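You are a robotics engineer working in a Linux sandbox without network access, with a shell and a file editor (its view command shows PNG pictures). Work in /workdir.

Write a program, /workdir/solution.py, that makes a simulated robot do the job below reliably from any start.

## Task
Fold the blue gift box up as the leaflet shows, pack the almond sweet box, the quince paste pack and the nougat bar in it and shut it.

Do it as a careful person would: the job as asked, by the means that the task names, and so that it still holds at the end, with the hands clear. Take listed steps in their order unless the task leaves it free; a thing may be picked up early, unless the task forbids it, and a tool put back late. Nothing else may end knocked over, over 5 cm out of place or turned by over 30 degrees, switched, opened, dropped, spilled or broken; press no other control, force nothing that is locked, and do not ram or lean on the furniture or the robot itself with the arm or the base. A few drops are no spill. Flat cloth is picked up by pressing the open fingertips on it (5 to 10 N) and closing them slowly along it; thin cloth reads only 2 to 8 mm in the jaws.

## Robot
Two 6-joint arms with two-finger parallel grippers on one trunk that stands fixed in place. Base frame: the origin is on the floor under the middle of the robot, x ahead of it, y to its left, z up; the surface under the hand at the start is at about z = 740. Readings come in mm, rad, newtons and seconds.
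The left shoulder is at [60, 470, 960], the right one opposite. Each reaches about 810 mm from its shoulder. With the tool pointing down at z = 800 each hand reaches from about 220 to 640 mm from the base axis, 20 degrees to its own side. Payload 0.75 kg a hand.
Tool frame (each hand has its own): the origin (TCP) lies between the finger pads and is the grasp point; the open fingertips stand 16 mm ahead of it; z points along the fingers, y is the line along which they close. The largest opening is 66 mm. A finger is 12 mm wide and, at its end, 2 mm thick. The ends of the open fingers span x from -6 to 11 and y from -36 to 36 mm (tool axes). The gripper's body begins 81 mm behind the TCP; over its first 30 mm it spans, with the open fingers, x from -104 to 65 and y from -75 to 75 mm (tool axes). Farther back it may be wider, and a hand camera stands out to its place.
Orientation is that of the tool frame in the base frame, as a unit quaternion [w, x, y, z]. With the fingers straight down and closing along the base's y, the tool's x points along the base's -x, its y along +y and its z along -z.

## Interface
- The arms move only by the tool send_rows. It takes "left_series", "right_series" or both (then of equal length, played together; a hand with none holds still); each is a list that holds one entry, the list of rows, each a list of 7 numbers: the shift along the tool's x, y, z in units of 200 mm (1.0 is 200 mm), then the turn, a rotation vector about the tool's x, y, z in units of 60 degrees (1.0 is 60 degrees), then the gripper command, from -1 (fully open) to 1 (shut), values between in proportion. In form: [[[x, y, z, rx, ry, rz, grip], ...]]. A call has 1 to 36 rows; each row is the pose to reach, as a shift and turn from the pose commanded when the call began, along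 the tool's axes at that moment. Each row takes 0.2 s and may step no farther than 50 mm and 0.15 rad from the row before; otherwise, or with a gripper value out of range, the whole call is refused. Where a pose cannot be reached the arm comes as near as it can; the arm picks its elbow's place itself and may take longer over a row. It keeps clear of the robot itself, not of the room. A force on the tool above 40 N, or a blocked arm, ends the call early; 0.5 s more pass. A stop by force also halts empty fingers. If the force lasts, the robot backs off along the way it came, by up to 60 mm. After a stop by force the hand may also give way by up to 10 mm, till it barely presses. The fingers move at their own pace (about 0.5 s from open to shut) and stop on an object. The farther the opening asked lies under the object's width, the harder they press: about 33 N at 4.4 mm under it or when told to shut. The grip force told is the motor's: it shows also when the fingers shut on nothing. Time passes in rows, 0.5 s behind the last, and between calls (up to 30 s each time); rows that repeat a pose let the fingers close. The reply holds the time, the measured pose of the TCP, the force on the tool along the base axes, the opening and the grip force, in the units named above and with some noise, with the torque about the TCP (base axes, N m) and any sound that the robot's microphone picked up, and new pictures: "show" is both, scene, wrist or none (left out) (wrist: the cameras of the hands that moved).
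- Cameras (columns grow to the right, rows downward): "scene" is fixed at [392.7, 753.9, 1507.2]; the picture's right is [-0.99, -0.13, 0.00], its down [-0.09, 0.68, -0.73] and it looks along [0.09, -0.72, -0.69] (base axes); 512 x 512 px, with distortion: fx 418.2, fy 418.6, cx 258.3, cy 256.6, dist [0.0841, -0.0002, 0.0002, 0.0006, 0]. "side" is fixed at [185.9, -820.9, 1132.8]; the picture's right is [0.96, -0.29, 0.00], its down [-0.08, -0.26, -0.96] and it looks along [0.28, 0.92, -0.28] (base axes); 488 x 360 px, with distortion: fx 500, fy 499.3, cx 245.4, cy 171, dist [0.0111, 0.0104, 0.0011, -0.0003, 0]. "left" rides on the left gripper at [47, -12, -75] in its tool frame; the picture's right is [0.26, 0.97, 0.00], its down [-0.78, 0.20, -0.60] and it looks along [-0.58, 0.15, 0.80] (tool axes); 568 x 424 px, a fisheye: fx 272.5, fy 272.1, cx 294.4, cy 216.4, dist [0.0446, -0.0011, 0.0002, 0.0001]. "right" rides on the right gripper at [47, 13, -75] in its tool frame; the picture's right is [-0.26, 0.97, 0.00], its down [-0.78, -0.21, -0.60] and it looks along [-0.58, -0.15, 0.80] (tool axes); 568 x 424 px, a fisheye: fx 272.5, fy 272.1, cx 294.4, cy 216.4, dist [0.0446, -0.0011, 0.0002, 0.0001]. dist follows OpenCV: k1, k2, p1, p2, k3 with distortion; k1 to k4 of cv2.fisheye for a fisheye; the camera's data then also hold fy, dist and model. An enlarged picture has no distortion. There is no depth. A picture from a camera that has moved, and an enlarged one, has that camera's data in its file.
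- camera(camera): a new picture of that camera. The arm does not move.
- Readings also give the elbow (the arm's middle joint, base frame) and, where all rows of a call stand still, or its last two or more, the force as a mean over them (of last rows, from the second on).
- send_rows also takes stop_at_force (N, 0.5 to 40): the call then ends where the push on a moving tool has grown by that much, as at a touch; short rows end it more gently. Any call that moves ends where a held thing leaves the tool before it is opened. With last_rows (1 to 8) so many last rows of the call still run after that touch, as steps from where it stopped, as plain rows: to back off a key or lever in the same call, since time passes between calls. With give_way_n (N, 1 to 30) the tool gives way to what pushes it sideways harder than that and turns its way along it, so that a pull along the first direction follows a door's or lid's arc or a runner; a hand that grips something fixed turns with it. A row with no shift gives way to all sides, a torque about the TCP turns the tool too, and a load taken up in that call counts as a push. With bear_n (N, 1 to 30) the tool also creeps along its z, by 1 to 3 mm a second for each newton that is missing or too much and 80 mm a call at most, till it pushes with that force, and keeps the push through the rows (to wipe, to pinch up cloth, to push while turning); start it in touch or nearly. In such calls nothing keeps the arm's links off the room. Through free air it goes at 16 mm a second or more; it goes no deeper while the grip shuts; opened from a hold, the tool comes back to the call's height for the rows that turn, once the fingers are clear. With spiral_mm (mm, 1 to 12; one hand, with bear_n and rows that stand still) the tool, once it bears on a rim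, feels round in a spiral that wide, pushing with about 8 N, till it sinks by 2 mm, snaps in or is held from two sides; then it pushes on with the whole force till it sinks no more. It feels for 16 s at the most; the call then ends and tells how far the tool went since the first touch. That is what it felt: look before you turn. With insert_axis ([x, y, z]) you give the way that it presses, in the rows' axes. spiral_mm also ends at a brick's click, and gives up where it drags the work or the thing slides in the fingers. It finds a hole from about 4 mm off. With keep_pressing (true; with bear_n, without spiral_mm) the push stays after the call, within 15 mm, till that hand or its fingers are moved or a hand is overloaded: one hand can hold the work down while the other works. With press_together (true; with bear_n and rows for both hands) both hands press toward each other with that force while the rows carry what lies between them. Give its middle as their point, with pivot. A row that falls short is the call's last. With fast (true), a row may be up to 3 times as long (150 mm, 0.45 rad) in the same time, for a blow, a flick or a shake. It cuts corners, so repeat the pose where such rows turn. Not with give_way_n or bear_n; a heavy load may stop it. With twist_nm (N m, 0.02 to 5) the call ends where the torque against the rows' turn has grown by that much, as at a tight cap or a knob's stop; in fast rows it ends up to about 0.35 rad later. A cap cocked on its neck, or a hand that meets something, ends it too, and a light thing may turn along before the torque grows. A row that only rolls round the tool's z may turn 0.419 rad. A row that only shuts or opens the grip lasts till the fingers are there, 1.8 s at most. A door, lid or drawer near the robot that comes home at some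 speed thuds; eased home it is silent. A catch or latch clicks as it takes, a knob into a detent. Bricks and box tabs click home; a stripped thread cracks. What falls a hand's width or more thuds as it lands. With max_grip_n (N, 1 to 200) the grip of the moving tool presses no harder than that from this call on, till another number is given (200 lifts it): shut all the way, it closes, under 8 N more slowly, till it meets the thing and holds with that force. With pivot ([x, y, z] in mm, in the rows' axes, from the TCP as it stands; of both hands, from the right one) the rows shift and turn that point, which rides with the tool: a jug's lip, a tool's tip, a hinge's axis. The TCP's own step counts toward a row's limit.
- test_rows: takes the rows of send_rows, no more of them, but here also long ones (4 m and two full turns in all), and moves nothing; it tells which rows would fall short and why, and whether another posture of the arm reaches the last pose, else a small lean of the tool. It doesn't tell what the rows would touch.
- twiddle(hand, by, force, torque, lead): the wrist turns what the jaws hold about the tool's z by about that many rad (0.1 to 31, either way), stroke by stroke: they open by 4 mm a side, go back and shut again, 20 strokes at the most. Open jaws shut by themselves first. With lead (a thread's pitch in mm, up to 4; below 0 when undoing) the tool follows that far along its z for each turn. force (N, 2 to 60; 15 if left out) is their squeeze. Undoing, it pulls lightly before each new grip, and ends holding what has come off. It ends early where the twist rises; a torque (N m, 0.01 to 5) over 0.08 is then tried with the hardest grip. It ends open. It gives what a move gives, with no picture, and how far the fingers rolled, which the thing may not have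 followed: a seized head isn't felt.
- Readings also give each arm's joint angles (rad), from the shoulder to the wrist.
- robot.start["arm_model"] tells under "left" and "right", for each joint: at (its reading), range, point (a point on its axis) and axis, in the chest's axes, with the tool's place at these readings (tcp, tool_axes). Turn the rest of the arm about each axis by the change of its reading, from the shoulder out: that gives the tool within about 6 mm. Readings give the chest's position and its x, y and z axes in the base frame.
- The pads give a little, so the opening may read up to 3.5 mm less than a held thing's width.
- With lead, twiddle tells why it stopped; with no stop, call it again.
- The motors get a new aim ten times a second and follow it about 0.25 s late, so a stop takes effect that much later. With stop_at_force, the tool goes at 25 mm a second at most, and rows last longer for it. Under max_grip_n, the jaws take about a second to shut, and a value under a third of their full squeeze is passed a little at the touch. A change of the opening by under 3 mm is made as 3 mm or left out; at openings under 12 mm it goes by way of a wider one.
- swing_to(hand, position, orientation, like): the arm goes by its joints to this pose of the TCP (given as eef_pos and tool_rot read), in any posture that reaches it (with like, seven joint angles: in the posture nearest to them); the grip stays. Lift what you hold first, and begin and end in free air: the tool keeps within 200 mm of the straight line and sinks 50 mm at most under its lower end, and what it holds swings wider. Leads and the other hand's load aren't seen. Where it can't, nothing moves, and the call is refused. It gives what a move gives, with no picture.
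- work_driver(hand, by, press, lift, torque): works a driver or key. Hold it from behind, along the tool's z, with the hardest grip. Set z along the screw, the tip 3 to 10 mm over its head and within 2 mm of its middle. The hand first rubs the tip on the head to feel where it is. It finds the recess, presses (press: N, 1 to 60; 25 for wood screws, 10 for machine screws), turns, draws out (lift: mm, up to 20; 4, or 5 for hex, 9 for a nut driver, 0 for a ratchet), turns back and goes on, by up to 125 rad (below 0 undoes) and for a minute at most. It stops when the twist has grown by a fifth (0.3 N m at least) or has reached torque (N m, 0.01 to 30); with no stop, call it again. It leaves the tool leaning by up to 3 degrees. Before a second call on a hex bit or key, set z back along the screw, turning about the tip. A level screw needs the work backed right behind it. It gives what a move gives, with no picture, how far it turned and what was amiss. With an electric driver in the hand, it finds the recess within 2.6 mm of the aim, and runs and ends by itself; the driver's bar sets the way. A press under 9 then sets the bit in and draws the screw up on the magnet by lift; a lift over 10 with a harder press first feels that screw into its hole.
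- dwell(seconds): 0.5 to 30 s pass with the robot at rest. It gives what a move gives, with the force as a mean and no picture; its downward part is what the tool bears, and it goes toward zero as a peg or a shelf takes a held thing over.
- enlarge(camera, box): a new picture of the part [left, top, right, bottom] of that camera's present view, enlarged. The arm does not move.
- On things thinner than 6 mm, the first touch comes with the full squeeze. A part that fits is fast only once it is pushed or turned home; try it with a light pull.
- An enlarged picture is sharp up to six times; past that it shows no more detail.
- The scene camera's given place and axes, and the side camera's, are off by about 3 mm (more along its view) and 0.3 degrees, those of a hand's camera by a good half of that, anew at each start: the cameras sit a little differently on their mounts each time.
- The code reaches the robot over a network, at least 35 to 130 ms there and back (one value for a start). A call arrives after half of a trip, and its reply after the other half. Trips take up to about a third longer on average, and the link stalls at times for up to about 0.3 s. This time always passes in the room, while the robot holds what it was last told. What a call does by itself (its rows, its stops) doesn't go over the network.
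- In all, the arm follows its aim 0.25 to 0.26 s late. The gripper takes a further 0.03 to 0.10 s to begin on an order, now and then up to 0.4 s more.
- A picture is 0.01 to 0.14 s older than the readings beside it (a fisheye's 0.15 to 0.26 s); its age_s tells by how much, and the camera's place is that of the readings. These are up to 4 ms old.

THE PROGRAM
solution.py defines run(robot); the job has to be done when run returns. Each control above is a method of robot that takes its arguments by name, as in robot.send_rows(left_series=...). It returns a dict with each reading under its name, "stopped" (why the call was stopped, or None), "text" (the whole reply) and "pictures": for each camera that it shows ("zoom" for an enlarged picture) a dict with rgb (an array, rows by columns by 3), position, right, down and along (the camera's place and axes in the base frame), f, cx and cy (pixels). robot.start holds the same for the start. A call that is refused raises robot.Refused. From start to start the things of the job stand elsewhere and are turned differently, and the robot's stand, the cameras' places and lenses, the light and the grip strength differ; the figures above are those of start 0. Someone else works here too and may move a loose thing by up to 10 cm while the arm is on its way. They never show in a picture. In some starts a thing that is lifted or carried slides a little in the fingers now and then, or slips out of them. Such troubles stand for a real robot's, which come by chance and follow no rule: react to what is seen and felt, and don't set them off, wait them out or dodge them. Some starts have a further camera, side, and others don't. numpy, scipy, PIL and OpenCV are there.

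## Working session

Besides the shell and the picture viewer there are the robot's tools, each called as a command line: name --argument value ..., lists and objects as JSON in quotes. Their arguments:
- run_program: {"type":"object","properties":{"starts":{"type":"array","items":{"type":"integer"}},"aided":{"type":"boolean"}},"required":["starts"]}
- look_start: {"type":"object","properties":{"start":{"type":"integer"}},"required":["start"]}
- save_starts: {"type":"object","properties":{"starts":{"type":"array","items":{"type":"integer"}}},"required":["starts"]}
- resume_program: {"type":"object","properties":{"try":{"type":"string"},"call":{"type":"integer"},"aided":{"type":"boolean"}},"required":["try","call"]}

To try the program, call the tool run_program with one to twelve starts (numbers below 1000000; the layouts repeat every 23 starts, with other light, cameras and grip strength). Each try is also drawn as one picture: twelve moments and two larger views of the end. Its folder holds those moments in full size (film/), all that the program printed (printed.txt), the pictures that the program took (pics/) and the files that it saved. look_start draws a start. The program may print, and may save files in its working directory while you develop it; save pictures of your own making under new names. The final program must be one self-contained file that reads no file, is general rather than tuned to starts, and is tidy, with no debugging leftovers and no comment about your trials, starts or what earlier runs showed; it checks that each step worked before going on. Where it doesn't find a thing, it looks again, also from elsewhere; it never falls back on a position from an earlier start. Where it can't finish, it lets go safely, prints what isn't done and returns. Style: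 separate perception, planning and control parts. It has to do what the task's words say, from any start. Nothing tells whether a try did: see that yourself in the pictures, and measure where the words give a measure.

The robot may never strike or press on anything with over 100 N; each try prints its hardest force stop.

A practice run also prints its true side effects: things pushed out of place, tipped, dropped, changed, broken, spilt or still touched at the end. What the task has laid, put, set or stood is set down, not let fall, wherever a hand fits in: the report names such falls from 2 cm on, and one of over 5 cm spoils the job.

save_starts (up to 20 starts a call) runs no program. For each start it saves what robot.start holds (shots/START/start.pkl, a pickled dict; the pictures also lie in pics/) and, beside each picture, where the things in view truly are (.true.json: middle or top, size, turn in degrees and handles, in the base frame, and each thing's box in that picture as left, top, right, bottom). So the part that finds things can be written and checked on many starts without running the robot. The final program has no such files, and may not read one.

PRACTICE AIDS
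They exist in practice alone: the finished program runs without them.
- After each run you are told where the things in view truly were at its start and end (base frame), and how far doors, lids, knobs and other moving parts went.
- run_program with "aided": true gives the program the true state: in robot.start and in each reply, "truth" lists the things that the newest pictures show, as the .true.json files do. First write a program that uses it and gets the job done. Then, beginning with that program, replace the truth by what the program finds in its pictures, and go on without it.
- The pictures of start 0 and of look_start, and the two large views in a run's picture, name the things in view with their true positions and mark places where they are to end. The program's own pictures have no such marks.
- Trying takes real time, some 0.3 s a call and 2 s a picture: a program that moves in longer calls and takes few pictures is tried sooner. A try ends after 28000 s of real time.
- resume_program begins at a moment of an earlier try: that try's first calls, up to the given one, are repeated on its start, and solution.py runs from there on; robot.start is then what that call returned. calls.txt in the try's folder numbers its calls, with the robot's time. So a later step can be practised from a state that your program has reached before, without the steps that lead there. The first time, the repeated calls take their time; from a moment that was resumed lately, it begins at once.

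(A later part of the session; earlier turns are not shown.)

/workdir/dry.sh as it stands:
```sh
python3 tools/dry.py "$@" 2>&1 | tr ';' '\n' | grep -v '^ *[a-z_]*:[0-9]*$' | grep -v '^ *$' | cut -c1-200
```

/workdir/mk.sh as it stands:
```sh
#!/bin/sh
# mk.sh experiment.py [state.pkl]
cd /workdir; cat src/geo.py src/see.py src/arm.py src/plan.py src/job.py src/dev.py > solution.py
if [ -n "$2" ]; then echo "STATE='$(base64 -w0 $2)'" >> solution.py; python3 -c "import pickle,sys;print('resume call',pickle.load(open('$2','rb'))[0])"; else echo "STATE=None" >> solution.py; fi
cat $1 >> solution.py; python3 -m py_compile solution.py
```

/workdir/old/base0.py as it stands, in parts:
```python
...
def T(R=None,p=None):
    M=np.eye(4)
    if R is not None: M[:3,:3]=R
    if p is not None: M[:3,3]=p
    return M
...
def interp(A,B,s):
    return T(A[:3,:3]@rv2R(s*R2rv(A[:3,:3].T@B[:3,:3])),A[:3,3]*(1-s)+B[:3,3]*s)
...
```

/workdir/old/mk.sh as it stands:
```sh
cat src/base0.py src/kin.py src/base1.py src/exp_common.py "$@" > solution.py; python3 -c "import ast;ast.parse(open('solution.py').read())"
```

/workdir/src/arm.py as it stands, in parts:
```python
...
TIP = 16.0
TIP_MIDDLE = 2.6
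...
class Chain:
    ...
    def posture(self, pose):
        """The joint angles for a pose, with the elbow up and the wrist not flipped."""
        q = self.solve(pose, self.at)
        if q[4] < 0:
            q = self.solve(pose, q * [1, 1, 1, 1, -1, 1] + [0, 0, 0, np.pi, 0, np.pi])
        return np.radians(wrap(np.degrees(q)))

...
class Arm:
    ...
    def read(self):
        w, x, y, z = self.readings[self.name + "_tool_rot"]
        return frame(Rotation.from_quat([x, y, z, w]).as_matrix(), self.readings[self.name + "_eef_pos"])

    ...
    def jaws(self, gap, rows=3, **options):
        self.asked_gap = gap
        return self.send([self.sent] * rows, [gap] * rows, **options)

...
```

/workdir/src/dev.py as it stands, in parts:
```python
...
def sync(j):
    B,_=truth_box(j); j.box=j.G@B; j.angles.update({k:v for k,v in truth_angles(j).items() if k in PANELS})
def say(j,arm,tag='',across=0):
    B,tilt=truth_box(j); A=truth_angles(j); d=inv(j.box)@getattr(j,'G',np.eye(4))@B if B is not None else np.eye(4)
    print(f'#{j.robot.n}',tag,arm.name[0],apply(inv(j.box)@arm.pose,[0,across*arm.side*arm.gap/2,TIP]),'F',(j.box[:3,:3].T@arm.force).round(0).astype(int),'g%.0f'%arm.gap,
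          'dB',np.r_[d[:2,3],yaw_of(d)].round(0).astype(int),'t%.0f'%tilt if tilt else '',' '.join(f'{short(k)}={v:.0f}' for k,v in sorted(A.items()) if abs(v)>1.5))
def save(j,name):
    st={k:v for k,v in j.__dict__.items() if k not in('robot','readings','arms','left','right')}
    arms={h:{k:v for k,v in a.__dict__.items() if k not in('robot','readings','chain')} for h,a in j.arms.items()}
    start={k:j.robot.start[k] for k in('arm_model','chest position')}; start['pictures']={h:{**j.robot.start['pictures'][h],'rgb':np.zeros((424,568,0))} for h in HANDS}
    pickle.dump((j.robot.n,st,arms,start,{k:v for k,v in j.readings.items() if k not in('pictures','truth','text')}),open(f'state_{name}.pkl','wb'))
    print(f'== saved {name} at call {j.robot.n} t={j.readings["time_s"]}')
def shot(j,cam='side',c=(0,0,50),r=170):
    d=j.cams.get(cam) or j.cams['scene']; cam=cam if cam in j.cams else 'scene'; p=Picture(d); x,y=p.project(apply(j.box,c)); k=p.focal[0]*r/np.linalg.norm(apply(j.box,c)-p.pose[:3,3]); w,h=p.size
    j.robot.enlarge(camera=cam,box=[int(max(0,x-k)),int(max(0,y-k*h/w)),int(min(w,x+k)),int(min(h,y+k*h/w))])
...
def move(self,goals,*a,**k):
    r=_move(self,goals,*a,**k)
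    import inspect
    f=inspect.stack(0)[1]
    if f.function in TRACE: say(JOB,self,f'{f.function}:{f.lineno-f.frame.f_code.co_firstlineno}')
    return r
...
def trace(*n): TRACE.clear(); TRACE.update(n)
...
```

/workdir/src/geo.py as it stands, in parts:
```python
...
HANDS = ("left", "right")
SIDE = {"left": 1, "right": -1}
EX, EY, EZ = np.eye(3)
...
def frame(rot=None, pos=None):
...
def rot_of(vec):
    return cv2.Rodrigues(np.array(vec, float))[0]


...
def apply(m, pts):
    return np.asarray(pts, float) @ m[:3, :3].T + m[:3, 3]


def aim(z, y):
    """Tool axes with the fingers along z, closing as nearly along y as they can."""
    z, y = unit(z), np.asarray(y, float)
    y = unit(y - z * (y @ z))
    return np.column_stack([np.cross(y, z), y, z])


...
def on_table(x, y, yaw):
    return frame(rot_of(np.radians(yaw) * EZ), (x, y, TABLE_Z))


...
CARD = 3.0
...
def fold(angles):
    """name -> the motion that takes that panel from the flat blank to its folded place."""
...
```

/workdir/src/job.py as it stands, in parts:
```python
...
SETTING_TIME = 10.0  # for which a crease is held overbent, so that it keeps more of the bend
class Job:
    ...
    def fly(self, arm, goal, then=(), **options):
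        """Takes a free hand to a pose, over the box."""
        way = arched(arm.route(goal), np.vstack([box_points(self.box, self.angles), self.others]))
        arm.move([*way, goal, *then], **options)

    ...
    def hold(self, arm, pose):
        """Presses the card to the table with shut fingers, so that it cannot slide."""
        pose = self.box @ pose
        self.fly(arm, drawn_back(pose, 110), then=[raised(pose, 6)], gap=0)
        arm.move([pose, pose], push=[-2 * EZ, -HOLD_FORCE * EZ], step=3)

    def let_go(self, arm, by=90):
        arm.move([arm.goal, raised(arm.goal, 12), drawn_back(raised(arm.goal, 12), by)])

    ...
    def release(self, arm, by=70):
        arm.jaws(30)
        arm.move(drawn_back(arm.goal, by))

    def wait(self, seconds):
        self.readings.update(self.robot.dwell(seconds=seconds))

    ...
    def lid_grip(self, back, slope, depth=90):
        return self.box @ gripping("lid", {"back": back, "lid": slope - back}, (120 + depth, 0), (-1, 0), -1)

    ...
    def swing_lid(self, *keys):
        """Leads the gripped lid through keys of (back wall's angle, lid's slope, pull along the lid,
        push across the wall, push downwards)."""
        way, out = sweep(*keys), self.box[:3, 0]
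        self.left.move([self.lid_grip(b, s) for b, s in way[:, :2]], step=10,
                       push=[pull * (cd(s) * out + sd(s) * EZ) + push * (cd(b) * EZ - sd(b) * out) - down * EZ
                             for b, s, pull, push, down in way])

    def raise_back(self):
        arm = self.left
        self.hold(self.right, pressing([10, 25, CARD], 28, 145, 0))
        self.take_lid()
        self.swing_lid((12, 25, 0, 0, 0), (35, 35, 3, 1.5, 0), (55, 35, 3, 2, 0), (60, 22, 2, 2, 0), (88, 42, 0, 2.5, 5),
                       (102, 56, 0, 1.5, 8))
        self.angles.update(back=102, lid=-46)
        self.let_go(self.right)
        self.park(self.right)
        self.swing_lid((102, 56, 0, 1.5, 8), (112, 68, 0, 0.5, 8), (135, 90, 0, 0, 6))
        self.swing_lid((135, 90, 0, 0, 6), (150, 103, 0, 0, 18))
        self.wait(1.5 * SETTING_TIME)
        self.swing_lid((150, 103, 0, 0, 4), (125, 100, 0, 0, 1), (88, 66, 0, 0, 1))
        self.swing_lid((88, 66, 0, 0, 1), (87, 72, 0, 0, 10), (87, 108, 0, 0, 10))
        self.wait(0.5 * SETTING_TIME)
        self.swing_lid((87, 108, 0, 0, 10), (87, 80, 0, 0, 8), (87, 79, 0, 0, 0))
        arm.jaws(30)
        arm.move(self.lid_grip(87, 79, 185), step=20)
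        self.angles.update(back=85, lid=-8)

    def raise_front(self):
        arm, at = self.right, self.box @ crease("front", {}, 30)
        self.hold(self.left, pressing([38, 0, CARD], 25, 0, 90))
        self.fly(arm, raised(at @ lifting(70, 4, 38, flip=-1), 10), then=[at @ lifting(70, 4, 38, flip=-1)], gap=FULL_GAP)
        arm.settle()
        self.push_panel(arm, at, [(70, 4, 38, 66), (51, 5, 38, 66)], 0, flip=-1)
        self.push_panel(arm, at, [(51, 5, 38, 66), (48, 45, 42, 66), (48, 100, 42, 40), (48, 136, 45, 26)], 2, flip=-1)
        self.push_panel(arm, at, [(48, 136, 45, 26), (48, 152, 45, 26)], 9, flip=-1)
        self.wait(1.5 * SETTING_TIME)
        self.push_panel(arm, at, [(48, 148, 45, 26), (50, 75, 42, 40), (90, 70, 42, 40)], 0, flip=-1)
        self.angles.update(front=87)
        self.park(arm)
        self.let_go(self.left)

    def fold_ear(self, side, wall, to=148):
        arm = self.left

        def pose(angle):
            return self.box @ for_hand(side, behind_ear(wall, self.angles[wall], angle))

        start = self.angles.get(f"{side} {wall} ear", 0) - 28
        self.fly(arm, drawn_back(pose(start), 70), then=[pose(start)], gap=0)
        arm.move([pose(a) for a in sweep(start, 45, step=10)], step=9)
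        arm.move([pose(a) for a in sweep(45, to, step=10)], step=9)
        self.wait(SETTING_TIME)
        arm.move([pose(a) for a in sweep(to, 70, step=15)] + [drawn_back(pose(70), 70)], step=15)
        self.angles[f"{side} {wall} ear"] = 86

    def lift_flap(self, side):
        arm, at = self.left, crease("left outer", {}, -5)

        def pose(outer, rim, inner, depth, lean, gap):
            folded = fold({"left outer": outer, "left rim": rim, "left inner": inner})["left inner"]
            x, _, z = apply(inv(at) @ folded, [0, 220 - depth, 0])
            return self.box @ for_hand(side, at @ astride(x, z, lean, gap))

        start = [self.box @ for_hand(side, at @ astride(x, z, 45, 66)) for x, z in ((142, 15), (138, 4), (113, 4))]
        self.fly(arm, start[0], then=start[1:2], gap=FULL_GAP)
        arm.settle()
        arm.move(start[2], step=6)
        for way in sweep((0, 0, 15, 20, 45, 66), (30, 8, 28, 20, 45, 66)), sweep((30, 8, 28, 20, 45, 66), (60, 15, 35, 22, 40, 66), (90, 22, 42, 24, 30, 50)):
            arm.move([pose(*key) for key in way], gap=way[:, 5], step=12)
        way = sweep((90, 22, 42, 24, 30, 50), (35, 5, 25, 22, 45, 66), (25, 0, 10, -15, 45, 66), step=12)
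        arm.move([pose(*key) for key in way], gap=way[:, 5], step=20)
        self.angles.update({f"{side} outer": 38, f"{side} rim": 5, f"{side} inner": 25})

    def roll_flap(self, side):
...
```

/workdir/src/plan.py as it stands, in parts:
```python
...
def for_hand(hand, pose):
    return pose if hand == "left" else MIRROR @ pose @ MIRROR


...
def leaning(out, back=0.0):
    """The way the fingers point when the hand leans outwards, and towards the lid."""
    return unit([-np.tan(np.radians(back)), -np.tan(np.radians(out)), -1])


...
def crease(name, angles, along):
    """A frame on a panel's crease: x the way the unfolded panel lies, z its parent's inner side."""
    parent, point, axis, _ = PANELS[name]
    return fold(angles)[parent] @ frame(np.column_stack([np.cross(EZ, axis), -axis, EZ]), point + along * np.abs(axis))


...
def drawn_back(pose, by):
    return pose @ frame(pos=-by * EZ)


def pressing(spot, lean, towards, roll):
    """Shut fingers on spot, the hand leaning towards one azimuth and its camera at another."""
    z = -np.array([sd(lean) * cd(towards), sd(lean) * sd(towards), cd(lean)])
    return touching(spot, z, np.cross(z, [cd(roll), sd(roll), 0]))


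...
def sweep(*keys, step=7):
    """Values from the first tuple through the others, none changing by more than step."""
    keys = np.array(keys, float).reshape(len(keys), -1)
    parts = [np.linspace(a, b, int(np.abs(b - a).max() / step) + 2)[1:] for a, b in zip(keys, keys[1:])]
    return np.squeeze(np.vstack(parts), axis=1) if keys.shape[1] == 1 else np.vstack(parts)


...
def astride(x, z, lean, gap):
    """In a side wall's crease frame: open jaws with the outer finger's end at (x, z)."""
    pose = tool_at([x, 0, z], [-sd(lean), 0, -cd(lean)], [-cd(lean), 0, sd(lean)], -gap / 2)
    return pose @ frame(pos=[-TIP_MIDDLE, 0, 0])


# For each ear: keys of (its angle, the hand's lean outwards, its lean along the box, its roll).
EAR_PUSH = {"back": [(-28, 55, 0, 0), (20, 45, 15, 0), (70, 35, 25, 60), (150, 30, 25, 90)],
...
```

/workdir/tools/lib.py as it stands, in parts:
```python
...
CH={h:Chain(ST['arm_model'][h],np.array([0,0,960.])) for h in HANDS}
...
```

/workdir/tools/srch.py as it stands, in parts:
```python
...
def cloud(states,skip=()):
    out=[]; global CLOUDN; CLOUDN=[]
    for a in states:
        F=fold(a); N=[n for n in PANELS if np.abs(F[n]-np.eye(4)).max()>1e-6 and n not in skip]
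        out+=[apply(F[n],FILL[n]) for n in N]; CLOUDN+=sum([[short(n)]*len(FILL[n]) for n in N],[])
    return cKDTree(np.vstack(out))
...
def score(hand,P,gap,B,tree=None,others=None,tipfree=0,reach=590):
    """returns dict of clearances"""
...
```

View /workdir/view/a.png

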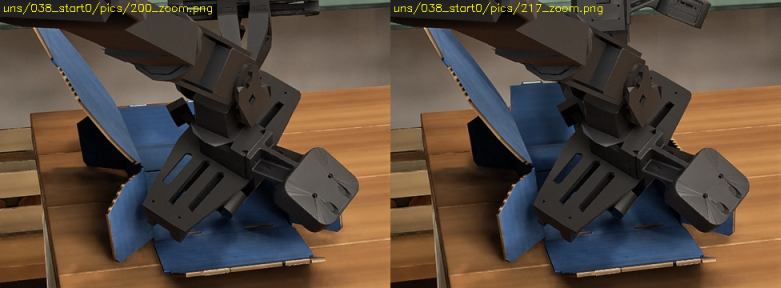

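```bash
cd /workdir
python3 - <<'E'
s=open('src/plan.py').read()
a=s.index('# For each ear: keys')
s=s[:a]+'''# For each ear, keys of: its angle, the place of the touch (out from the crease, height on the wall),
# the hand's lean (outwards, towards the front), its roll and its opening. A high touch would tip
# the wall inwards until the ear jams on the card below.
EAR_PUSH = {"back": [(-70, 47, 5, 52, -10, 0, 66), (0, 47, 5, 48, -10, 0, 66), (30, 46, 7, 40, 0, 0, 55),
                     (85, 42, 17, 40, 10, 0, 26), (105, 40, 18, 36, 20, 20, 0), (150, 40, 18, 30, 25, 90, 0)],
            "front": [(-70, 47, 5, 45, 10, 0, 40), (0, 47, 5, 45, 10, 0, 40), (30, 46, 7, 42, 5, 0, 34),
                      (85, 42, 17, 42, 0, 0, 24), (105, 40, 18, 45, -5, 0, 0), (150, 40, 18, 48, -12, 0, 0)]}


def behind_ear(wall, wall_angle, angle):
    """The pose and opening with one fingertip low on the outer face of a left ear at that angle."""
    name, end, keys = f"left {wall} ear", 1 if wall == "back" else -1, np.array(EAR_PUSH[wall])
    radius, height, out, forward, roll, gap = (np.interp(angle, keys[:, 0], column) for column in keys.T[1:])
    ear, z = fold({wall: wall_angle, name: angle})[name], leaning(out, -forward)
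    axes = aim(z, np.cross(z, EY)) @ rot_of(np.radians(roll) * EZ)
    towards = ear[:3, 2] @ axes - np.interp(angle, [20, 70], [1, 0]) * axes[2]
    corner = [TIP_MIDDLE + np.clip(18 * towards[0], -6, 6), end * np.sign(axes[0, 1]) * gap / 2, TIP]
    return frame(axes, apply(ear, [end * (56.5 + height), 85 + radius, 0]) - axes @ corner), gap
'''
open('src/plan.py','w').write(s)
s=open('src/job.py').read()
a=s.index('    def fold_ear'); b=s.index('    def lift_flap')
s=s[:a]+'''    def fold_ear(self, side, wall, to=148):
        arm = self.left

        def pose(angle):
            return self.box @ for_hand(side, behind_ear(wall, min(self.angles[wall], 88), angle)[0])

        def through(*angles, step=9):
            way = sweep(*angles, step=step + 1)
            arm.move([pose(a) for a in way], gap=[behind_ear(wall, 90, a)[1] for a in way], step=step)

        start = self.angles.get(f"{side} {wall} ear", 0) - 24
        self.fly(arm, drawn_back(pose(start), 70), then=[pose(start)], gap=behind_ear(wall, 90, start)[1])
        through(start, 10)
        through(10, 45)
        through(45, 90)
        through(90, to)
        self.wait(SETTING_TIME)
        arm.move([pose(a) for a in sweep(to, 105, step=15)] + [frame(pos=SIDE[side] * 20 * self.box[:3, 1]) @ pose(105)], step=15)
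        self.let_go(arm, 60)
        self.angles[f"{side} {wall} ear"] = 86

'''+s[b:]
a=s.index('        self.swing_lid((88, 66, 0, 0, 1), (87, 72'); b=s.index('    def raise_front')
s=s[:a]+'''        arm.jaws(30)
        arm.move(self.lid_grip(88, 62, 185), step=20)
        self.angles.update({"back": 88, "lid": -28, "left back ear": -40, "right back ear": -40})

'''+s[b:]
s=s.replace("(125, 100, 0, 0, 1), (88, 66, 0, 0, 1))","(125, 97, 0, 0, 1), (88, 62, 0, 0, 1))")
s=s.replace("self.angles.update(front=87)",'self.angles.update({"front": 90, "left front ear": -40, "right front ear": -40})')
open('src/job.py','w').write(s)
s=open('src/dev.py').read()
s=s.replace("for k,v in sorted(A.items()) if abs(v)>1.5))","for k,v in sorted(A.items()) if abs(v-SEEN.get(k,0))>1.5))\n    SEEN.update({k:v for k,v in A.items() if abs(v-SEEN.get(k,0))>1.5})")
s=s.replace("def say(j,","SEEN={}\ndef say(j,")
open('src/dev.py','w').write(s)
E
cat > x/e18.py <<'E'
def experiment(j):
    L,R=j.left,j.right
    trace('lift_flap','through','roll_flap')
    j.angles.update({f'{s} {w} ear':-41 for s in HANDS for w in('front','back')})
    j.hold(R,pressing([-10,68,CARD],42,88,-45))
    j.fold_ear('right','back'); j.fold_ear('right','front'); sync(j); say(j,L,'ears'); shot(j,'scene'); save(j,'ears')
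    j.lift_flap('right'); sync(j); save(j,'lifted')
    j.roll_flap('right'); shot(j,'scene'); save(j,'rolled')
    def P(*k): return j.box@for_hand('right',crease("left outer", {}, -5)@astride(*k))
    L.move(P(2.5,19,0,13),gap=13,stay=2); say(j,L,'g13')
    L.move(P(2.5,18,0,10),gap=0,stay=5); say(j,L,'pinch'); j.wait(8); say(j,L,'wait'); shot(j,'scene'); save(j,'pinched')
    L.jaws(40); say(j,L,'open'); j.let_go(L); say(j,L,'gone'); shot(j,'scene')
E
sh mk.sh x/e18.py runs/038_start0/state_carried.pkl && BOARD=-20 sh dry.sh | grep -v "experiment:[789].*/RI"
```

```text
resume call 145
   DRY ['hold:4', 'experiment:4'] right rail/LI 9
   DRY ['fly:3', 'fold_ear:11'] left UNREACH q[ -10   30  130   70   50 -170] 0 | left hous/RW 4
    DRY ['through:2', 'fold_ear:15'] left hous/RFE 5
    DRY ['through:2', 'fold_ear:15'] left rail/RW 7
    DRY ['fold_ear:17', 'experiment:5'] left rail/RW 7
ears
 == saved ears at call 165 t=41.50000000000003
 == saved lifted at call 172 t=58.800000000000225
    DRY ['through:2', 'roll_flap:8'] left rail/RI 6
    DRY ['through:2', 'roll_flap:9'] left rail/RI 1
 == saved rolled at call 180 t=72.90000000000038
g13
    DRY ['experiment:10'] left rail/RI 7
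pinch
 wait
 == saved pinched at call 184 t=75.7000000000004
   DRY ['jaws:2', 'experiment:11'] left rail/RI 7
open
    DRY ['let_go:1', 'experiment:11'] left rail/RI 7
gone
time 78.30000000000042
```

```bash
cd /workdir && cat > /tmp/s1.py <<'E'
exec(open('/workdir/tools/srch.py').read())
base={'front':90,'left inner':20,'right inner':20,'left front ear':-40,'right front ear':-40,'tuck':12}
S=[{**base,'back':b,'lid':l} for b,l in((92,-26),(82,-30))]
tree=cloud(S,skip=('right back ear',))
for yaw in (168,180):
  B=on_table(370,220,yaw); print(yaw)
  for a in (-65,-40,0,30,60,85,105,125,148):
    P,g=behind_ear('back',88,a); P=for_hand('right',P)
    print(a,np.degrees(CH['left'].posture(B@P)).round(),{k:int(v) for k,v in (score('left',P,round(g),B,tree,None,tipfree=20) or {}).items() if k[:3] in('box','tab')},end=' | ')
    if a==-65: print(np.degrees(CH['left'].posture(B@drawn_back(P,70))).round(),end='')
    print()
E
python3 /tmp/s1.py
```

```text
168
-65 [  -6.   32.  135.   70.   55. -177.] {} | [ -17.   24.  133.   56.   63. -169.]
-40 [  -8.   32.  132.   67.   55. -174.] {} | 
0 [  -7.   32.  126.   64.   55. -168.] {'table': 35, 'box:f-': 15} | 
30 [  -1.   33.  118.   52.   53. -144.] {'table': 48, 'box:f-': 19} | 
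60 [   1.   35.  114.   48.   56. -135.] {'table': 47, 'box:rail': 20} | 
85 [   5.   35.  112.   46.   59. -128.] {'table': 51, 'box:rail': 8} | 
105 [  9.  35. 109.  38.  63. -93.] {'table': 43, 'box:rail': 10} | 
125 [ 13.  35. 107.  36.  64. -55.] {'table': 43, 'box:f-': 19} | 
148 [ 16.  36. 106.  33.  65. -15.] {'table': 44, 'box:hous': 11} | 
180
-65 [ -4.  30. 147.  91.  52. 171.] {'table': 27, 'box:hous': 9} | [ -19.   19.  148.   70.   56. -177.]
-40 [ -7.  29. 145.  86.  51. 175.] {} | 
0 [  -8.   29.  139.   80.   49. -177.] {} | 
30 [  -2.   28.  131.   65.   45. -149.] {'table': 48, 'box:f-': 19} | 
60 [   0.   30.  126.   59.   48. -138.] {'table': 47, 'box:rail': 20} | 
85 [   3.   30.  123.   57.   50. -130.] {'table': 51, 'box:rail': 8} | 
105 [  8.  31. 119.  47.  55. -92.] {'table': 43, 'box:rail': 10} | 
125 [ 12.  31. 116.  44.  56. -54.] {'table': 43, 'box:f-': 19} | 
148 [ 15.  33. 114.  41.  57. -12.] {'table': 44, 'box:hous': 11} | 
```

```bash
cd /workdir && sed -i 's/(85, 42, 17, 40, 10, 0, 26), (105, 40, 18, 36, 20, 20, 0)/(85, 42, 17, 42, 17, 0, 26), (105, 40, 18, 38, 26, 20, 0)/; s/(-70, 47, 5, 52, -10, 0, 66)/(-70, 47, 5, 54, -4, 0, 66)/' src/plan.py && sed -i "s/    j.hold(R,pressing(\[-10,68,CARD\],42,88,-45))/    j.carry(L,on_table(368,218,158)); sync(j); j.park(L); save(j,'carried')\n    j.hold(R,pressing([-10,64,CARD],38,92,-45))/" x/e18.py && sh mk.sh x/e18.py runs/038_start0/state_carried.pkl && BOARD=-20 sh dry.sh | grep -v "/RI [0-9]$"
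```

```text
resume call 145
== saved carried at call 151 t=13.399999999999988
   DRY ['hold:4', 'experiment:5'] right hous/board 7
   DRY ['fly:3', 'fold_ear:11'] left hous/RW 4
    DRY ['through:2', 'fold_ear:13'] left cam/RI 10
    DRY ['fold_ear:17', 'experiment:6'] left hous/RFE 6
    DRY ['through:2', 'fold_ear:14'] left rail/RW 10
    DRY ['through:2', 'fold_ear:15'] left rail/RW 7
    DRY ['fold_ear:17', 'experiment:6'] left rail/RW 9
ears
 == saved ears at call 171 t=55.10000000000017
 == saved lifted at call 178 t=72.40000000000036
 == saved rolled at call 186 t=86.50000000000051
g13
pinch
 wait
 == saved pinched at call 190 t=89.30000000000054
open
gone
time 91.90000000000056
```

```bash
cd /workdir && sed -i 's/\[(-70, 47, 5, 54, -4, 0, 66)/[(-60, 64, 5, 53, -4, 0, 66), (-40, 46, 5, 53, -4, 0, 66)/; s/\[(-70, 47, 5, 45, 10, 0, 40)/[(-60, 64, 5, 45, 10, 0, 40), (-40, 46, 5, 45, 10, 0, 40)/' src/plan.py && sed -i 's/ear", 0) - 24/ear", 0) - 19/' src/job.py && sed -i 's/38,92,-45/38,92,25/' x/e18.py && sh mk.sh x/e18.py runs/038_start0/state_carried.pkl && BOARD=-20 sh dry.sh | grep -v "/RI [0-9]$" | head -9
```

```text
resume call 145
== saved carried at call 151 t=13.399999999999988
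   DRY ['fly:3', 'fold_ear:11'] left hous/RW 10
    DRY ['through:2', 'fold_ear:13'] left cam/RI 10
    DRY ['fold_ear:17', 'experiment:6'] left hous/RFE 6
    DRY ['through:2', 'fold_ear:14'] left rail/RW 10
    DRY ['through:2', 'fold_ear:15'] left rail/RW 7
    DRY ['fold_ear:17', 'experiment:6'] left rail/RW 9
ears
 == saved ears at call 171 t=55.30000000000018
```

resume_program --try "038_start0" --call 145 --aided true

```text
start 0: the program ran to its end; ended at 469 s after 48 calls; force stops 0; side effects: none; picture: runs/039_start0/film.png
truly, at the start (base frame, mm): blue gift box middle [377.0, 130.0, 741.0], turned -90.0 degrees; almond sweet box middle [588.0, -241.0, 761.0], turned -126.0 degrees; blue gift box inside top [381.0, 130.0, 743.0], turned -90.0 degrees; quince paste pack middle [520.0, -186.0, 761.0], turned -135.0 degrees; nougat bar middle [457.0, -137.0, 762.0], turned -125.0 degrees; blue gift box front wall middle [289.0, 129.0, 741.0], turned to 0.0 degrees (shut 90.0, open 0.0); blue gift box left front ear middle [289.0, 239.0, 741.0], turned to -0.0 degrees (shut 90.0, open 0.0); blue gift box left outer wall middle [376.0, 250.0, 741.0], turned to -0.0 degrees (shut 90.0, open 0.0); blue gift box right front ear middle [291.0, 19.0, 741.0], turned to -0.0 degrees (shut 90.0, open 0.0); blue gift box back wall middle [465.0, 131.0, 741.0], turned to -0.0 degrees (shut 90.0, open 0.0); blue gift box right outer wall middle [378.0, 10.0, 741.0], turned to -0.0 degrees (shut 90.0, open 0.0); blue gift box left wall top middle [375.0, 285.0, 741.0], turned to 0.0 degrees (shut 90.0, open 0.0); blue gift box left back ear middle [462.0, 241.0, 741.0], turned to 0.0 degrees (shut 90.0, open 0.0); blue gift box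 right wall top middle [378.0, -25.0, 741.0], turned to 0.0 degrees (shut 90.0, open 0.0); blue gift box right back ear middle [464.0, 21.0, 741.0], turned to 0.0 degrees (shut 90.0, open 0.0); blue gift box left inner wall middle [375.0, 319.0, 741.0], turned to 0.0 degrees (shut 90.0, open 0.0)
truly, at the end (base frame, mm): blue gift box middle [343.0, 148.0, 741.0], turned 68.0 degrees; almond sweet box middle [588.0, -241.0, 761.0], turned -126.0 degrees; blue gift box inside top [339.0, 149.0, 743.0], turned 68.0 degrees; quince paste pack middle [520.0, -186.0, 761.0], turned -135.0 degrees; nougat bar middle [457.0, -137.0, 762.0], turned -125.0 degrees; blue gift box front wall middle [398.0, 126.0, 773.0], turned to 85.6 degrees (shut 90.0, open 0.0); blue gift box back wall middle [286.0, 170.0, 773.0], turned to 81.7 degrees (shut 90.0, open 0.0); blue gift box right front ear middle [405.0, 214.0, 773.0], turned to 90.5 degrees (shut 90.0, open 0.0); blue gift box right inner wall middle [407.0, 310.0, 769.0], turned to 52.6 degrees (shut 90.0, open 0.0); blue gift box right outer wall middle [387.0, 259.0, 742.0], turned to 0.1 degrees (shut 90.0, open 0.0); blue gift box left front ear middle [374.0, 23.0, 770.0], turned to -38.7 degrees (shut 90.0, open 0.0); blue gift box left outer wall middle [299.0, 36.0, 742.0], turned to 0.3 degrees (shut 90.0, open 0.0); blue gift box right lid wing middle [287.0, 277.0, 848.0], turned to 0.1 degrees (shut 90.0, open 0.0); blue gift box right back ear middle [332.0, 269.0, 772.0], turned to 15.6 degrees (shut 90.0, open 0.0); blue gift box right wall top middle [400.0, 292.0, 742.0], turned to 6.0 degrees (shut 90.0, open 0.0); blue gift box left back ear middle [233.0, 80.0, 769.0], turned to -41.4 degrees (shut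 90.0, open 0.0)
truly, parts that move: blue gift box front wall turns from 90 (shut) to 0 (open) degrees: 0 at the start, 0 to 158.2 on the way, 85.6 at the end; blue gift box left front ear turns from 90 (shut) to 0 (open) degrees: -0 at the start, -69.3 to 0.1 on the way, -38.7 at the end; blue gift box left outer wall turns from 90 (shut) to 0 (open) degrees: -0 at the start, -0 to 1.7 on the way, 0.3 at the end; blue gift box right front ear turns from 90 (shut) to 0 (open) degrees: -0 at the start, -69.3 to 152.9 on the way, 90.5 at the end; blue gift box back wall turns from 90 (shut) to 0 (open) degrees: -0 at the start, -0.1 to 161.3 on the way, 81.7 at the end; blue gift box right outer wall turns from 90 (shut) to 0 (open) degrees: -0 at the start, -0.1 to 5.2 on the way, 0.1 at the end; blue gift box left wall top turns from 90 (shut) to 0 (open) degrees: 0 at the start, -0.6 to 0 on the way, -0.5 at the end; blue gift box left back ear turns from 90 (shut) to 0 (open) degrees: 0 at the start, -74.6 to 0.5 on the way, -41.4 at the end
== saved carried at call 151 t=354.5
#156 through:2 l [  19.5 -124.9   16.4] F [ 1  0 -4] g62 dB [ 0 -2  0]  back=89 front=93 LBE=-41 LFE=-39 RBE=14 RFE=-39 RI=23
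#157 through:2 l [   4.9 -122.3   11.1] F [ 8 -1  8] g47 dB [ 0 -2  0]  back=92 RBE=44
#158 through:2 l [  3.8 -93.2  12.9] F [ 4 -1  4] g19 dB [ 0 -2  0]  RBE=16
#159 through:2 l [ 28.  -49.5  16.2] F [-4  0 -4] g0 dB [ 0 -2  0]  
#164 through:2 l [ -31.9 -125.9   15.5] F [-6 -2 -4] g37 dB [ 0 -2  0]  front=90 RFE=9
#165 through:2 l [ -11.5 -117.7   14.1] F [-7 -2 -4] g32 dB [ 0 -2  0]  front=91 RFE=47
#166 through:2 l [ -5.5 -91.6  16.5] F [-4 -3 -4] g18 dB [ 0 -2  0]  RFE=90
#167 through:2 l [-34.  -53.   18.4] F [5 0 3] g0 dB [ 0 -3  0]  front=86 LI=22 RFE=151
#170 ears l [ -14.5 -138.3   72.8] F [ 0  0 -4] g0 dB [0 0 0]  RFE=91
== saved ears at call 171 t=420.3
#175 lift_flap:11 l [  -7.6 -177.2   28.9] F [-5 -2 -4] g66 dB [0 0 0]  
#176 lift_flap:13 l [  -6.4 -142.5   97.9] F [-6 -2 -3] g66 dB [0 0 0]  back=81 RI=25
#177 lift_flap:13 l [ -6.9 -31.7  99.7] F [-2  0  0] g50 dB [0 0 0]  lid=-28
#178 lift_flap:15 l [  -8.4 -193.2   97.5] F [5 2 2] g66 dB [0 0 0]  
== saved lifted at call 178 t=438.5
#179 through:2 l [  -9.3 -207.6   49.8] F [4 3 3] g66 dB [0 0 0]  
#180 through:2 l [  -9.  -128.2   70.5] F [ -3 -23  -4] g66 dB [0 0 0]  RI=96 RO=5 RR=16
   stop 181 stopped in row 3 (left hand): the arm was blocked (hand on something outside); the command
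#181 through:2 l [  -8.6 -127.8   73.5] F [5 0 2] g61 dB [0 1 0] t2 back=83 LO=2 RI=94
#182 through:2 l [ -8.1 -67.1  52.3] F [ 5 -2  2] g47 dB [ 1 74 -1]  RI=73 RO=3 RR=9
#183 through:2 l [ -6.4 -71.3  36.3] F [-1  0  2] g40 dB [ 1 74  0]  RO=0
#184 through:2 l [ -8.6 -76.3  25.4] F [0 1 2] g28 dB [ 1 74  0]  
#185 through:2 l [ -7.3 -80.6  21.7] F [0 0 2] g19 dB [ 1 74  0]  
== saved rolled at call 186 t=454.0
#187 g13 l [ -7.  -83.8  20.7] F [ 0 -1  2] g13 dB [ 1 74  0]  
#188 pinch l [ -7.1 -84.4  20.4] F [0 1 4] g2 dB [ 1 74  0]  RI=79
#189 wait l [ -7.  -84.5  19.9] F [0 0 4] g2 dB [ 1 74  0]  
== saved pinched at call 190 t=465.7
#191 open l [ -6.9 -85.   19.9] F [0 0 0] g40 dB [ 1 74  0]  RI=61 RR=7
#192 gone l [ -7.8 -86.  120.2] F [ 0  0 -3] g40 dB [ 1 74  0]  RI=53
```

```bash
cd /workdir && python3 - <<'E'
s=open('src/plan.py').read()
a=s.index('EAR_PUSH = '); b=s.index('def behind_ear')
s=s[:a]+'''EAR_PUSH = {"back": [(-60, 64, 5, 53, -4, 0, 66), (-40, 46, 5, 53, -4, 0, 66), (0, 46, 5, 48, -8, 0, 66),
                     (30, 44, 9, 41, -2, 0, 46), (60, 40, 17, 42, 5, 0, 30), (85, 39, 21, 42, 15, 0, 20),
                     (105, 38, 20, 38, 26, 20, 0), (150, 39, 18, 30, 25, 90, 0)],
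            "front": [(-60, 64, 5, 45, 10, 0, 40), (-40, 46, 5, 45, 10, 0, 40), (0, 46, 5, 45, 10, 0, 40),
                      (30, 44, 8, 42, 5, 0, 34), (60, 41, 16, 42, 2, 0, 28), (85, 40, 19, 42, 0, 0, 22),
                      (105, 40, 18, 45, -5, 0, 0), (150, 40, 18, 48, -12, 0, 0)]}


'''+s[b:]
open('src/plan.py','w').write(s)
E
python3 - <<'E'
exec(open('/workdir/tools/lib.py').read())
for w in('back','front'):
    print(w,[ (a,round(min(apply(P,[x,s*g/2,16])[2] for x in(-3.4,8.6) for s in(1,-1)),1)) for a in range(-60,150,15) for P,g in [behind_ear(w,88,a)]])
E
sed -i '/j.carry(L/d' x/e18.py; sh mk.sh x/e18.py runs/039_start0/state_carried.pkl && BOARD=-20 sh dry.sh | grep -v "/RI [0-9]$" | head -7
```

```text
back [(-60, np.float64(4.5)), (-45, np.float64(5.2)), (-30, np.float64(5.6)), (-15, np.float64(6.0)), (0, np.float64(6.4)), (15, np.float64(8.9)), (30, np.float64(9.0)), (45, np.float64(7.8)), (60, np.float64(9.1)), (75, np.float64(9.8)), (90, np.float64(11.3)), (105, np.float64(18.8)), (120, np.float64(21.5)), (135, np.float64(18.6))]
front [(-60, np.float64(4.5)), (-45, np.float64(5.2)), (-30, np.float64(5.6)), (-15, np.float64(6.0)), (0, np.float64(6.4)), (15, np.float64(8.4)), (30, np.float64(8.5)), (45, np.float64(8.3)), (60, np.float64(10.7)), (75, np.float64(12.6)), (90, np.float64(13.1)), (105, np.float64(12.4)), (120, np.float64(12.2)), (135, np.float64(11.9))]
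resume call 151
   DRY ['fly:3', 'fold_ear:11'] left hous/RW 10
    DRY ['fold_ear:17', 'experiment:5'] left hous/RFE 6
    DRY ['through:2', 'fold_ear:15'] left rail/RW 7
    DRY ['fold_ear:17', 'experiment:5'] left rail/RW 9
ears
 == saved ears at call 171 t=41.900000000000034
 == saved lifted at call 178 t=59.20000000000023
```

resume_program --try "039_start0" --call 151 --aided true

```text
start 0: the program ran to its end; ended at 472 s after 41 calls; force stops 0; side effects: none; picture: runs/040_start0/film.png
truly, at the start (base frame, mm): blue gift box middle [377.0, 130.0, 741.0], turned -90.0 degrees; almond sweet box middle [588.0, -241.0, 761.0], turned -126.0 degrees; blue gift box inside top [381.0, 130.0, 743.0], turned -90.0 degrees; quince paste pack middle [520.0, -186.0, 761.0], turned -135.0 degrees; nougat bar middle [457.0, -137.0, 762.0], turned -125.0 degrees; blue gift box front wall middle [289.0, 129.0, 741.0], turned to 0.0 degrees (shut 90.0, open 0.0); blue gift box left front ear middle [289.0, 239.0, 741.0], turned to -0.0 degrees (shut 90.0, open 0.0); blue gift box left outer wall middle [376.0, 250.0, 741.0], turned to -0.0 degrees (shut 90.0, open 0.0); blue gift box right front ear middle [291.0, 19.0, 741.0], turned to -0.0 degrees (shut 90.0, open 0.0); blue gift box back wall middle [465.0, 131.0, 741.0], turned to -0.0 degrees (shut 90.0, open 0.0); blue gift box right outer wall middle [378.0, 10.0, 741.0], turned to -0.0 degrees (shut 90.0, open 0.0); blue gift box left wall top middle [375.0, 285.0, 741.0], turned to 0.0 degrees (shut 90.0, open 0.0); blue gift box left back ear middle [462.0, 241.0, 741.0], turned to 0.0 degrees (shut 90.0, open 0.0); blue gift box right wall top middle [378.0, -25.0, 741.0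], turned to 0.0 degrees (shut 90.0, open 0.0); blue gift box right back ear middle [464.0, 21.0, 741.0], turned to 0.0 degrees (shut 90.0, open 0.0); blue gift box left inner wall middle [375.0, 319.0, 741.0], turned to 0.0 degrees (shut 90.0, open 0.0)
truly, at the end (base frame, mm): blue gift box middle [375.0, 228.0, 741.0], turned 70.0 degrees; almond sweet box middle [588.0, -241.0, 761.0], turned -126.0 degrees; blue gift box inside top [371.0, 229.0, 743.0], turned 70.0 degrees; quince paste pack middle [520.0, -186.0, 761.0], turned -135.0 degrees; nougat bar middle [457.0, -137.0, 762.0], turned -125.0 degrees; blue gift box left outer wall middle [333.0, 115.0, 742.0], turned to 0.2 degrees (shut 90.0, open 0.0); blue gift box left front ear middle [407.0, 104.0, 771.0], turned to -38.8 degrees (shut 90.0, open 0.0); blue gift box right inner wall middle [410.0, 321.0, 810.0], turned to 72.0 degrees (shut 90.0, open 0.0); blue gift box left wall top middle [321.0, 82.0, 742.0], turned to -0.5 degrees (shut 90.0, open 0.0); blue gift box left back ear middle [269.0, 156.0, 771.0], turned to -40.2 degrees (shut 90.0, open 0.0); blue gift box front wall middle [429.0, 207.0, 773.0], turned to 87.7 degrees (shut 90.0, open 0.0); blue gift box right wall top middle [420.0, 347.0, 795.0], turned to 33.2 degrees (shut 90.0, open 0.0); blue gift box left inner wall middle [310.0, 52.0, 753.0], turned to 21.8 degrees (shut 90.0, open 0.0); blue gift box right lid wing middle [327.0, 352.0, 851.0], turned to 0.1 degrees (shut 90.0, open 0.0); blue gift box right front ear middle [435.0, 296.0, 773.0], turned to 89.2 degrees (shut 90.0, open 0.0); blue gift box back wall middle [321.0, 248.0, 773.0], turned to 87.2 degrees (shut 90.0, open 0.0)
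truly, parts that move: blue gift box front wall turns from 90 (shut) to 0 (open) degrees: 0 at the start, 0 to 93.2 on the way, 87.7 at the end; blue gift box left front ear turns from 90 (shut) to 0 (open) degrees: -0 at the start, -38.9 to -0 on the way, -38.8 at the end; blue gift box left outer wall turns from 90 (shut) to 0 (open) degrees: -0 at the start, -0 to 0.2 on the way, 0.2 at the end; blue gift box right front ear turns from 90 (shut) to 0 (open) degrees: -0 at the start, -46.2 to 152.2 on the way, 89.2 at the end; blue gift box back wall turns from 90 (shut) to 0 (open) degrees: -0 at the start, -0 to 91.8 on the way, 87.2 at the end; blue gift box right outer wall turns from 90 (shut) to 0 (open) degrees: -0 at the start, -0 to 90.4 on the way, 89 at the end; blue gift box left wall top turns from 90 (shut) to 0 (open) degrees: 0 at the start, -0.5 to 0 on the way, -0.5 at the end; blue gift box left back ear turns from 90 (shut) to 0 (open) degrees: 0 at the start, -41.1 to 0 on the way, -40.2 at the end
#156 through:2 l [  20.9 -124.2   15.8] F [ 1  0 -4] g59 dB [ 0 -2  0]  back=89 front=93 LBE=-41 LFE=-39 RBE=15 RFE=-39 RI=23
#157 through:2 l [   9.8 -118.7   14.2] F [6 0 1] g39 dB [ 0 -2  0]  back=92 RBE=46
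#158 through:2 l [ 12.4 -92.5  18.7] F [6 0 2] g15 dB [ 0 -2  0]  back=89 RBE=90
#159 through:2 l [ 26.9 -51.9  17.2] F [-7  0 -3] g0 dB [ 0 -2  0]  back=82 LI=22 RBE=148
#164 through:2 l [ -32.9 -124.1   14.6] F [-6 -2 -4] g37 dB [ 0 -2  0]  front=89 RBE=89 RFE=9
#165 through:2 l [ -13.7 -115.7   16.4] F [-7 -2 -4] g32 dB [ 0 -2  0]  RFE=47
#166 through:2 l [ -7.5 -90.2  18.3] F [-4 -3 -4] g17 dB [ 0 -2  0]  front=91 RFE=92
#167 through:2 l [-33.7 -53.1  18.7] F [ 3 -1  2] g0 dB [ 0 -2  0]  front=87 RFE=151
#170 ears l [ -14.5 -139.4   72.5] F [ 0  1 -3] g0 dB [0 0 0]  RFE=91
== saved ears at call 171 t=421.6
#174 lift_flap:11 l [  -6.7 -176.7   29. ] F [-5 -4 -4] g66 dB [0 0 0]  
#175 lift_flap:13 l [  -7.  -146.2   95.5] F [-4 -3 -4] g66 dB [0 0 0]  RI=40 RO=23 RR=7
#176 lift_flap:13 l [ -8.4 -30.2 104.9] F [-1  0  4] g50 dB [0 0 0]  RI=54 RO=88 RR=11
#177 lift_flap:15 l [  -7.5 -191.1   96.5] F [4 3 0] g66 dB [0 0 0]  RI=28 RO=41 RR=1
== saved lifted at call 177 t=438.8
#178 through:2 l [  -8.3 -207.3   49.2] F [4 3 2] g66 dB [0 0 0]  
#179 through:2 l [ -7.  -92.3  73.7] F [-5 -3 -6] g66 dB [0 0 0]  RI=32 RO=85 RR=3
#180 through:2 l [ -6.9 -67.   65. ] F [-5  0  0] g53 dB [0 0 0]  RBE=90 RI=77 RO=90 RR=14
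#181 through:2 l [ -7.9 -66.9  53.6] F [ 5 -1  2] g47 dB [0 0 0]  RI=102 RR=11
#182 through:2 l [ -7.4 -71.7  36.9] F [ 0 -2  4] g38 dB [0 0 0]  RI=127 RR=9
#183 through:2 l [ -7.  -76.3  24.8] F [0 0 4] g29 dB [0 0 0]  RI=129 RR=24
   stop 184 stopped in row 2 (left hand): the held thing left the tool; the commanded pose is now the 
#184 through:2 l [ -7.2 -82.1  22.4] F [0 0 0] g17 dB [0 0 0]  RI=125 RR=43
== saved rolled at call 185 t=455.5
   stop 186 stopped in row 3 (left hand): the held thing left the tool; the commanded pose is now the 
#186 g13 l [ -8.3 -84.2  22.1] F [-1  0  0] g13 dB [-1  0 -1]  RI=122 RR=52
#187 pinch l [ -8.7 -85.8  21.4] F [3 0 7] g8 dB [-1  0 -1]  RR=58
#188 wait l [ -8.9 -85.8  21.3] F [3 0 8] g8 dB [-1  0 -1]  
== saved pinched at call 189 t=467.8
#190 open l [ -8.9 -85.9  21.4] F [-1 -1  0] g40 dB [-1 -3 -1]  RI=110 RR=48
#191 gone l [ -6.8 -86.9 120.2] F [ 0 -1 -3] g40 dB [  1 -14   1]  back=87 RI=72 RR=33
```

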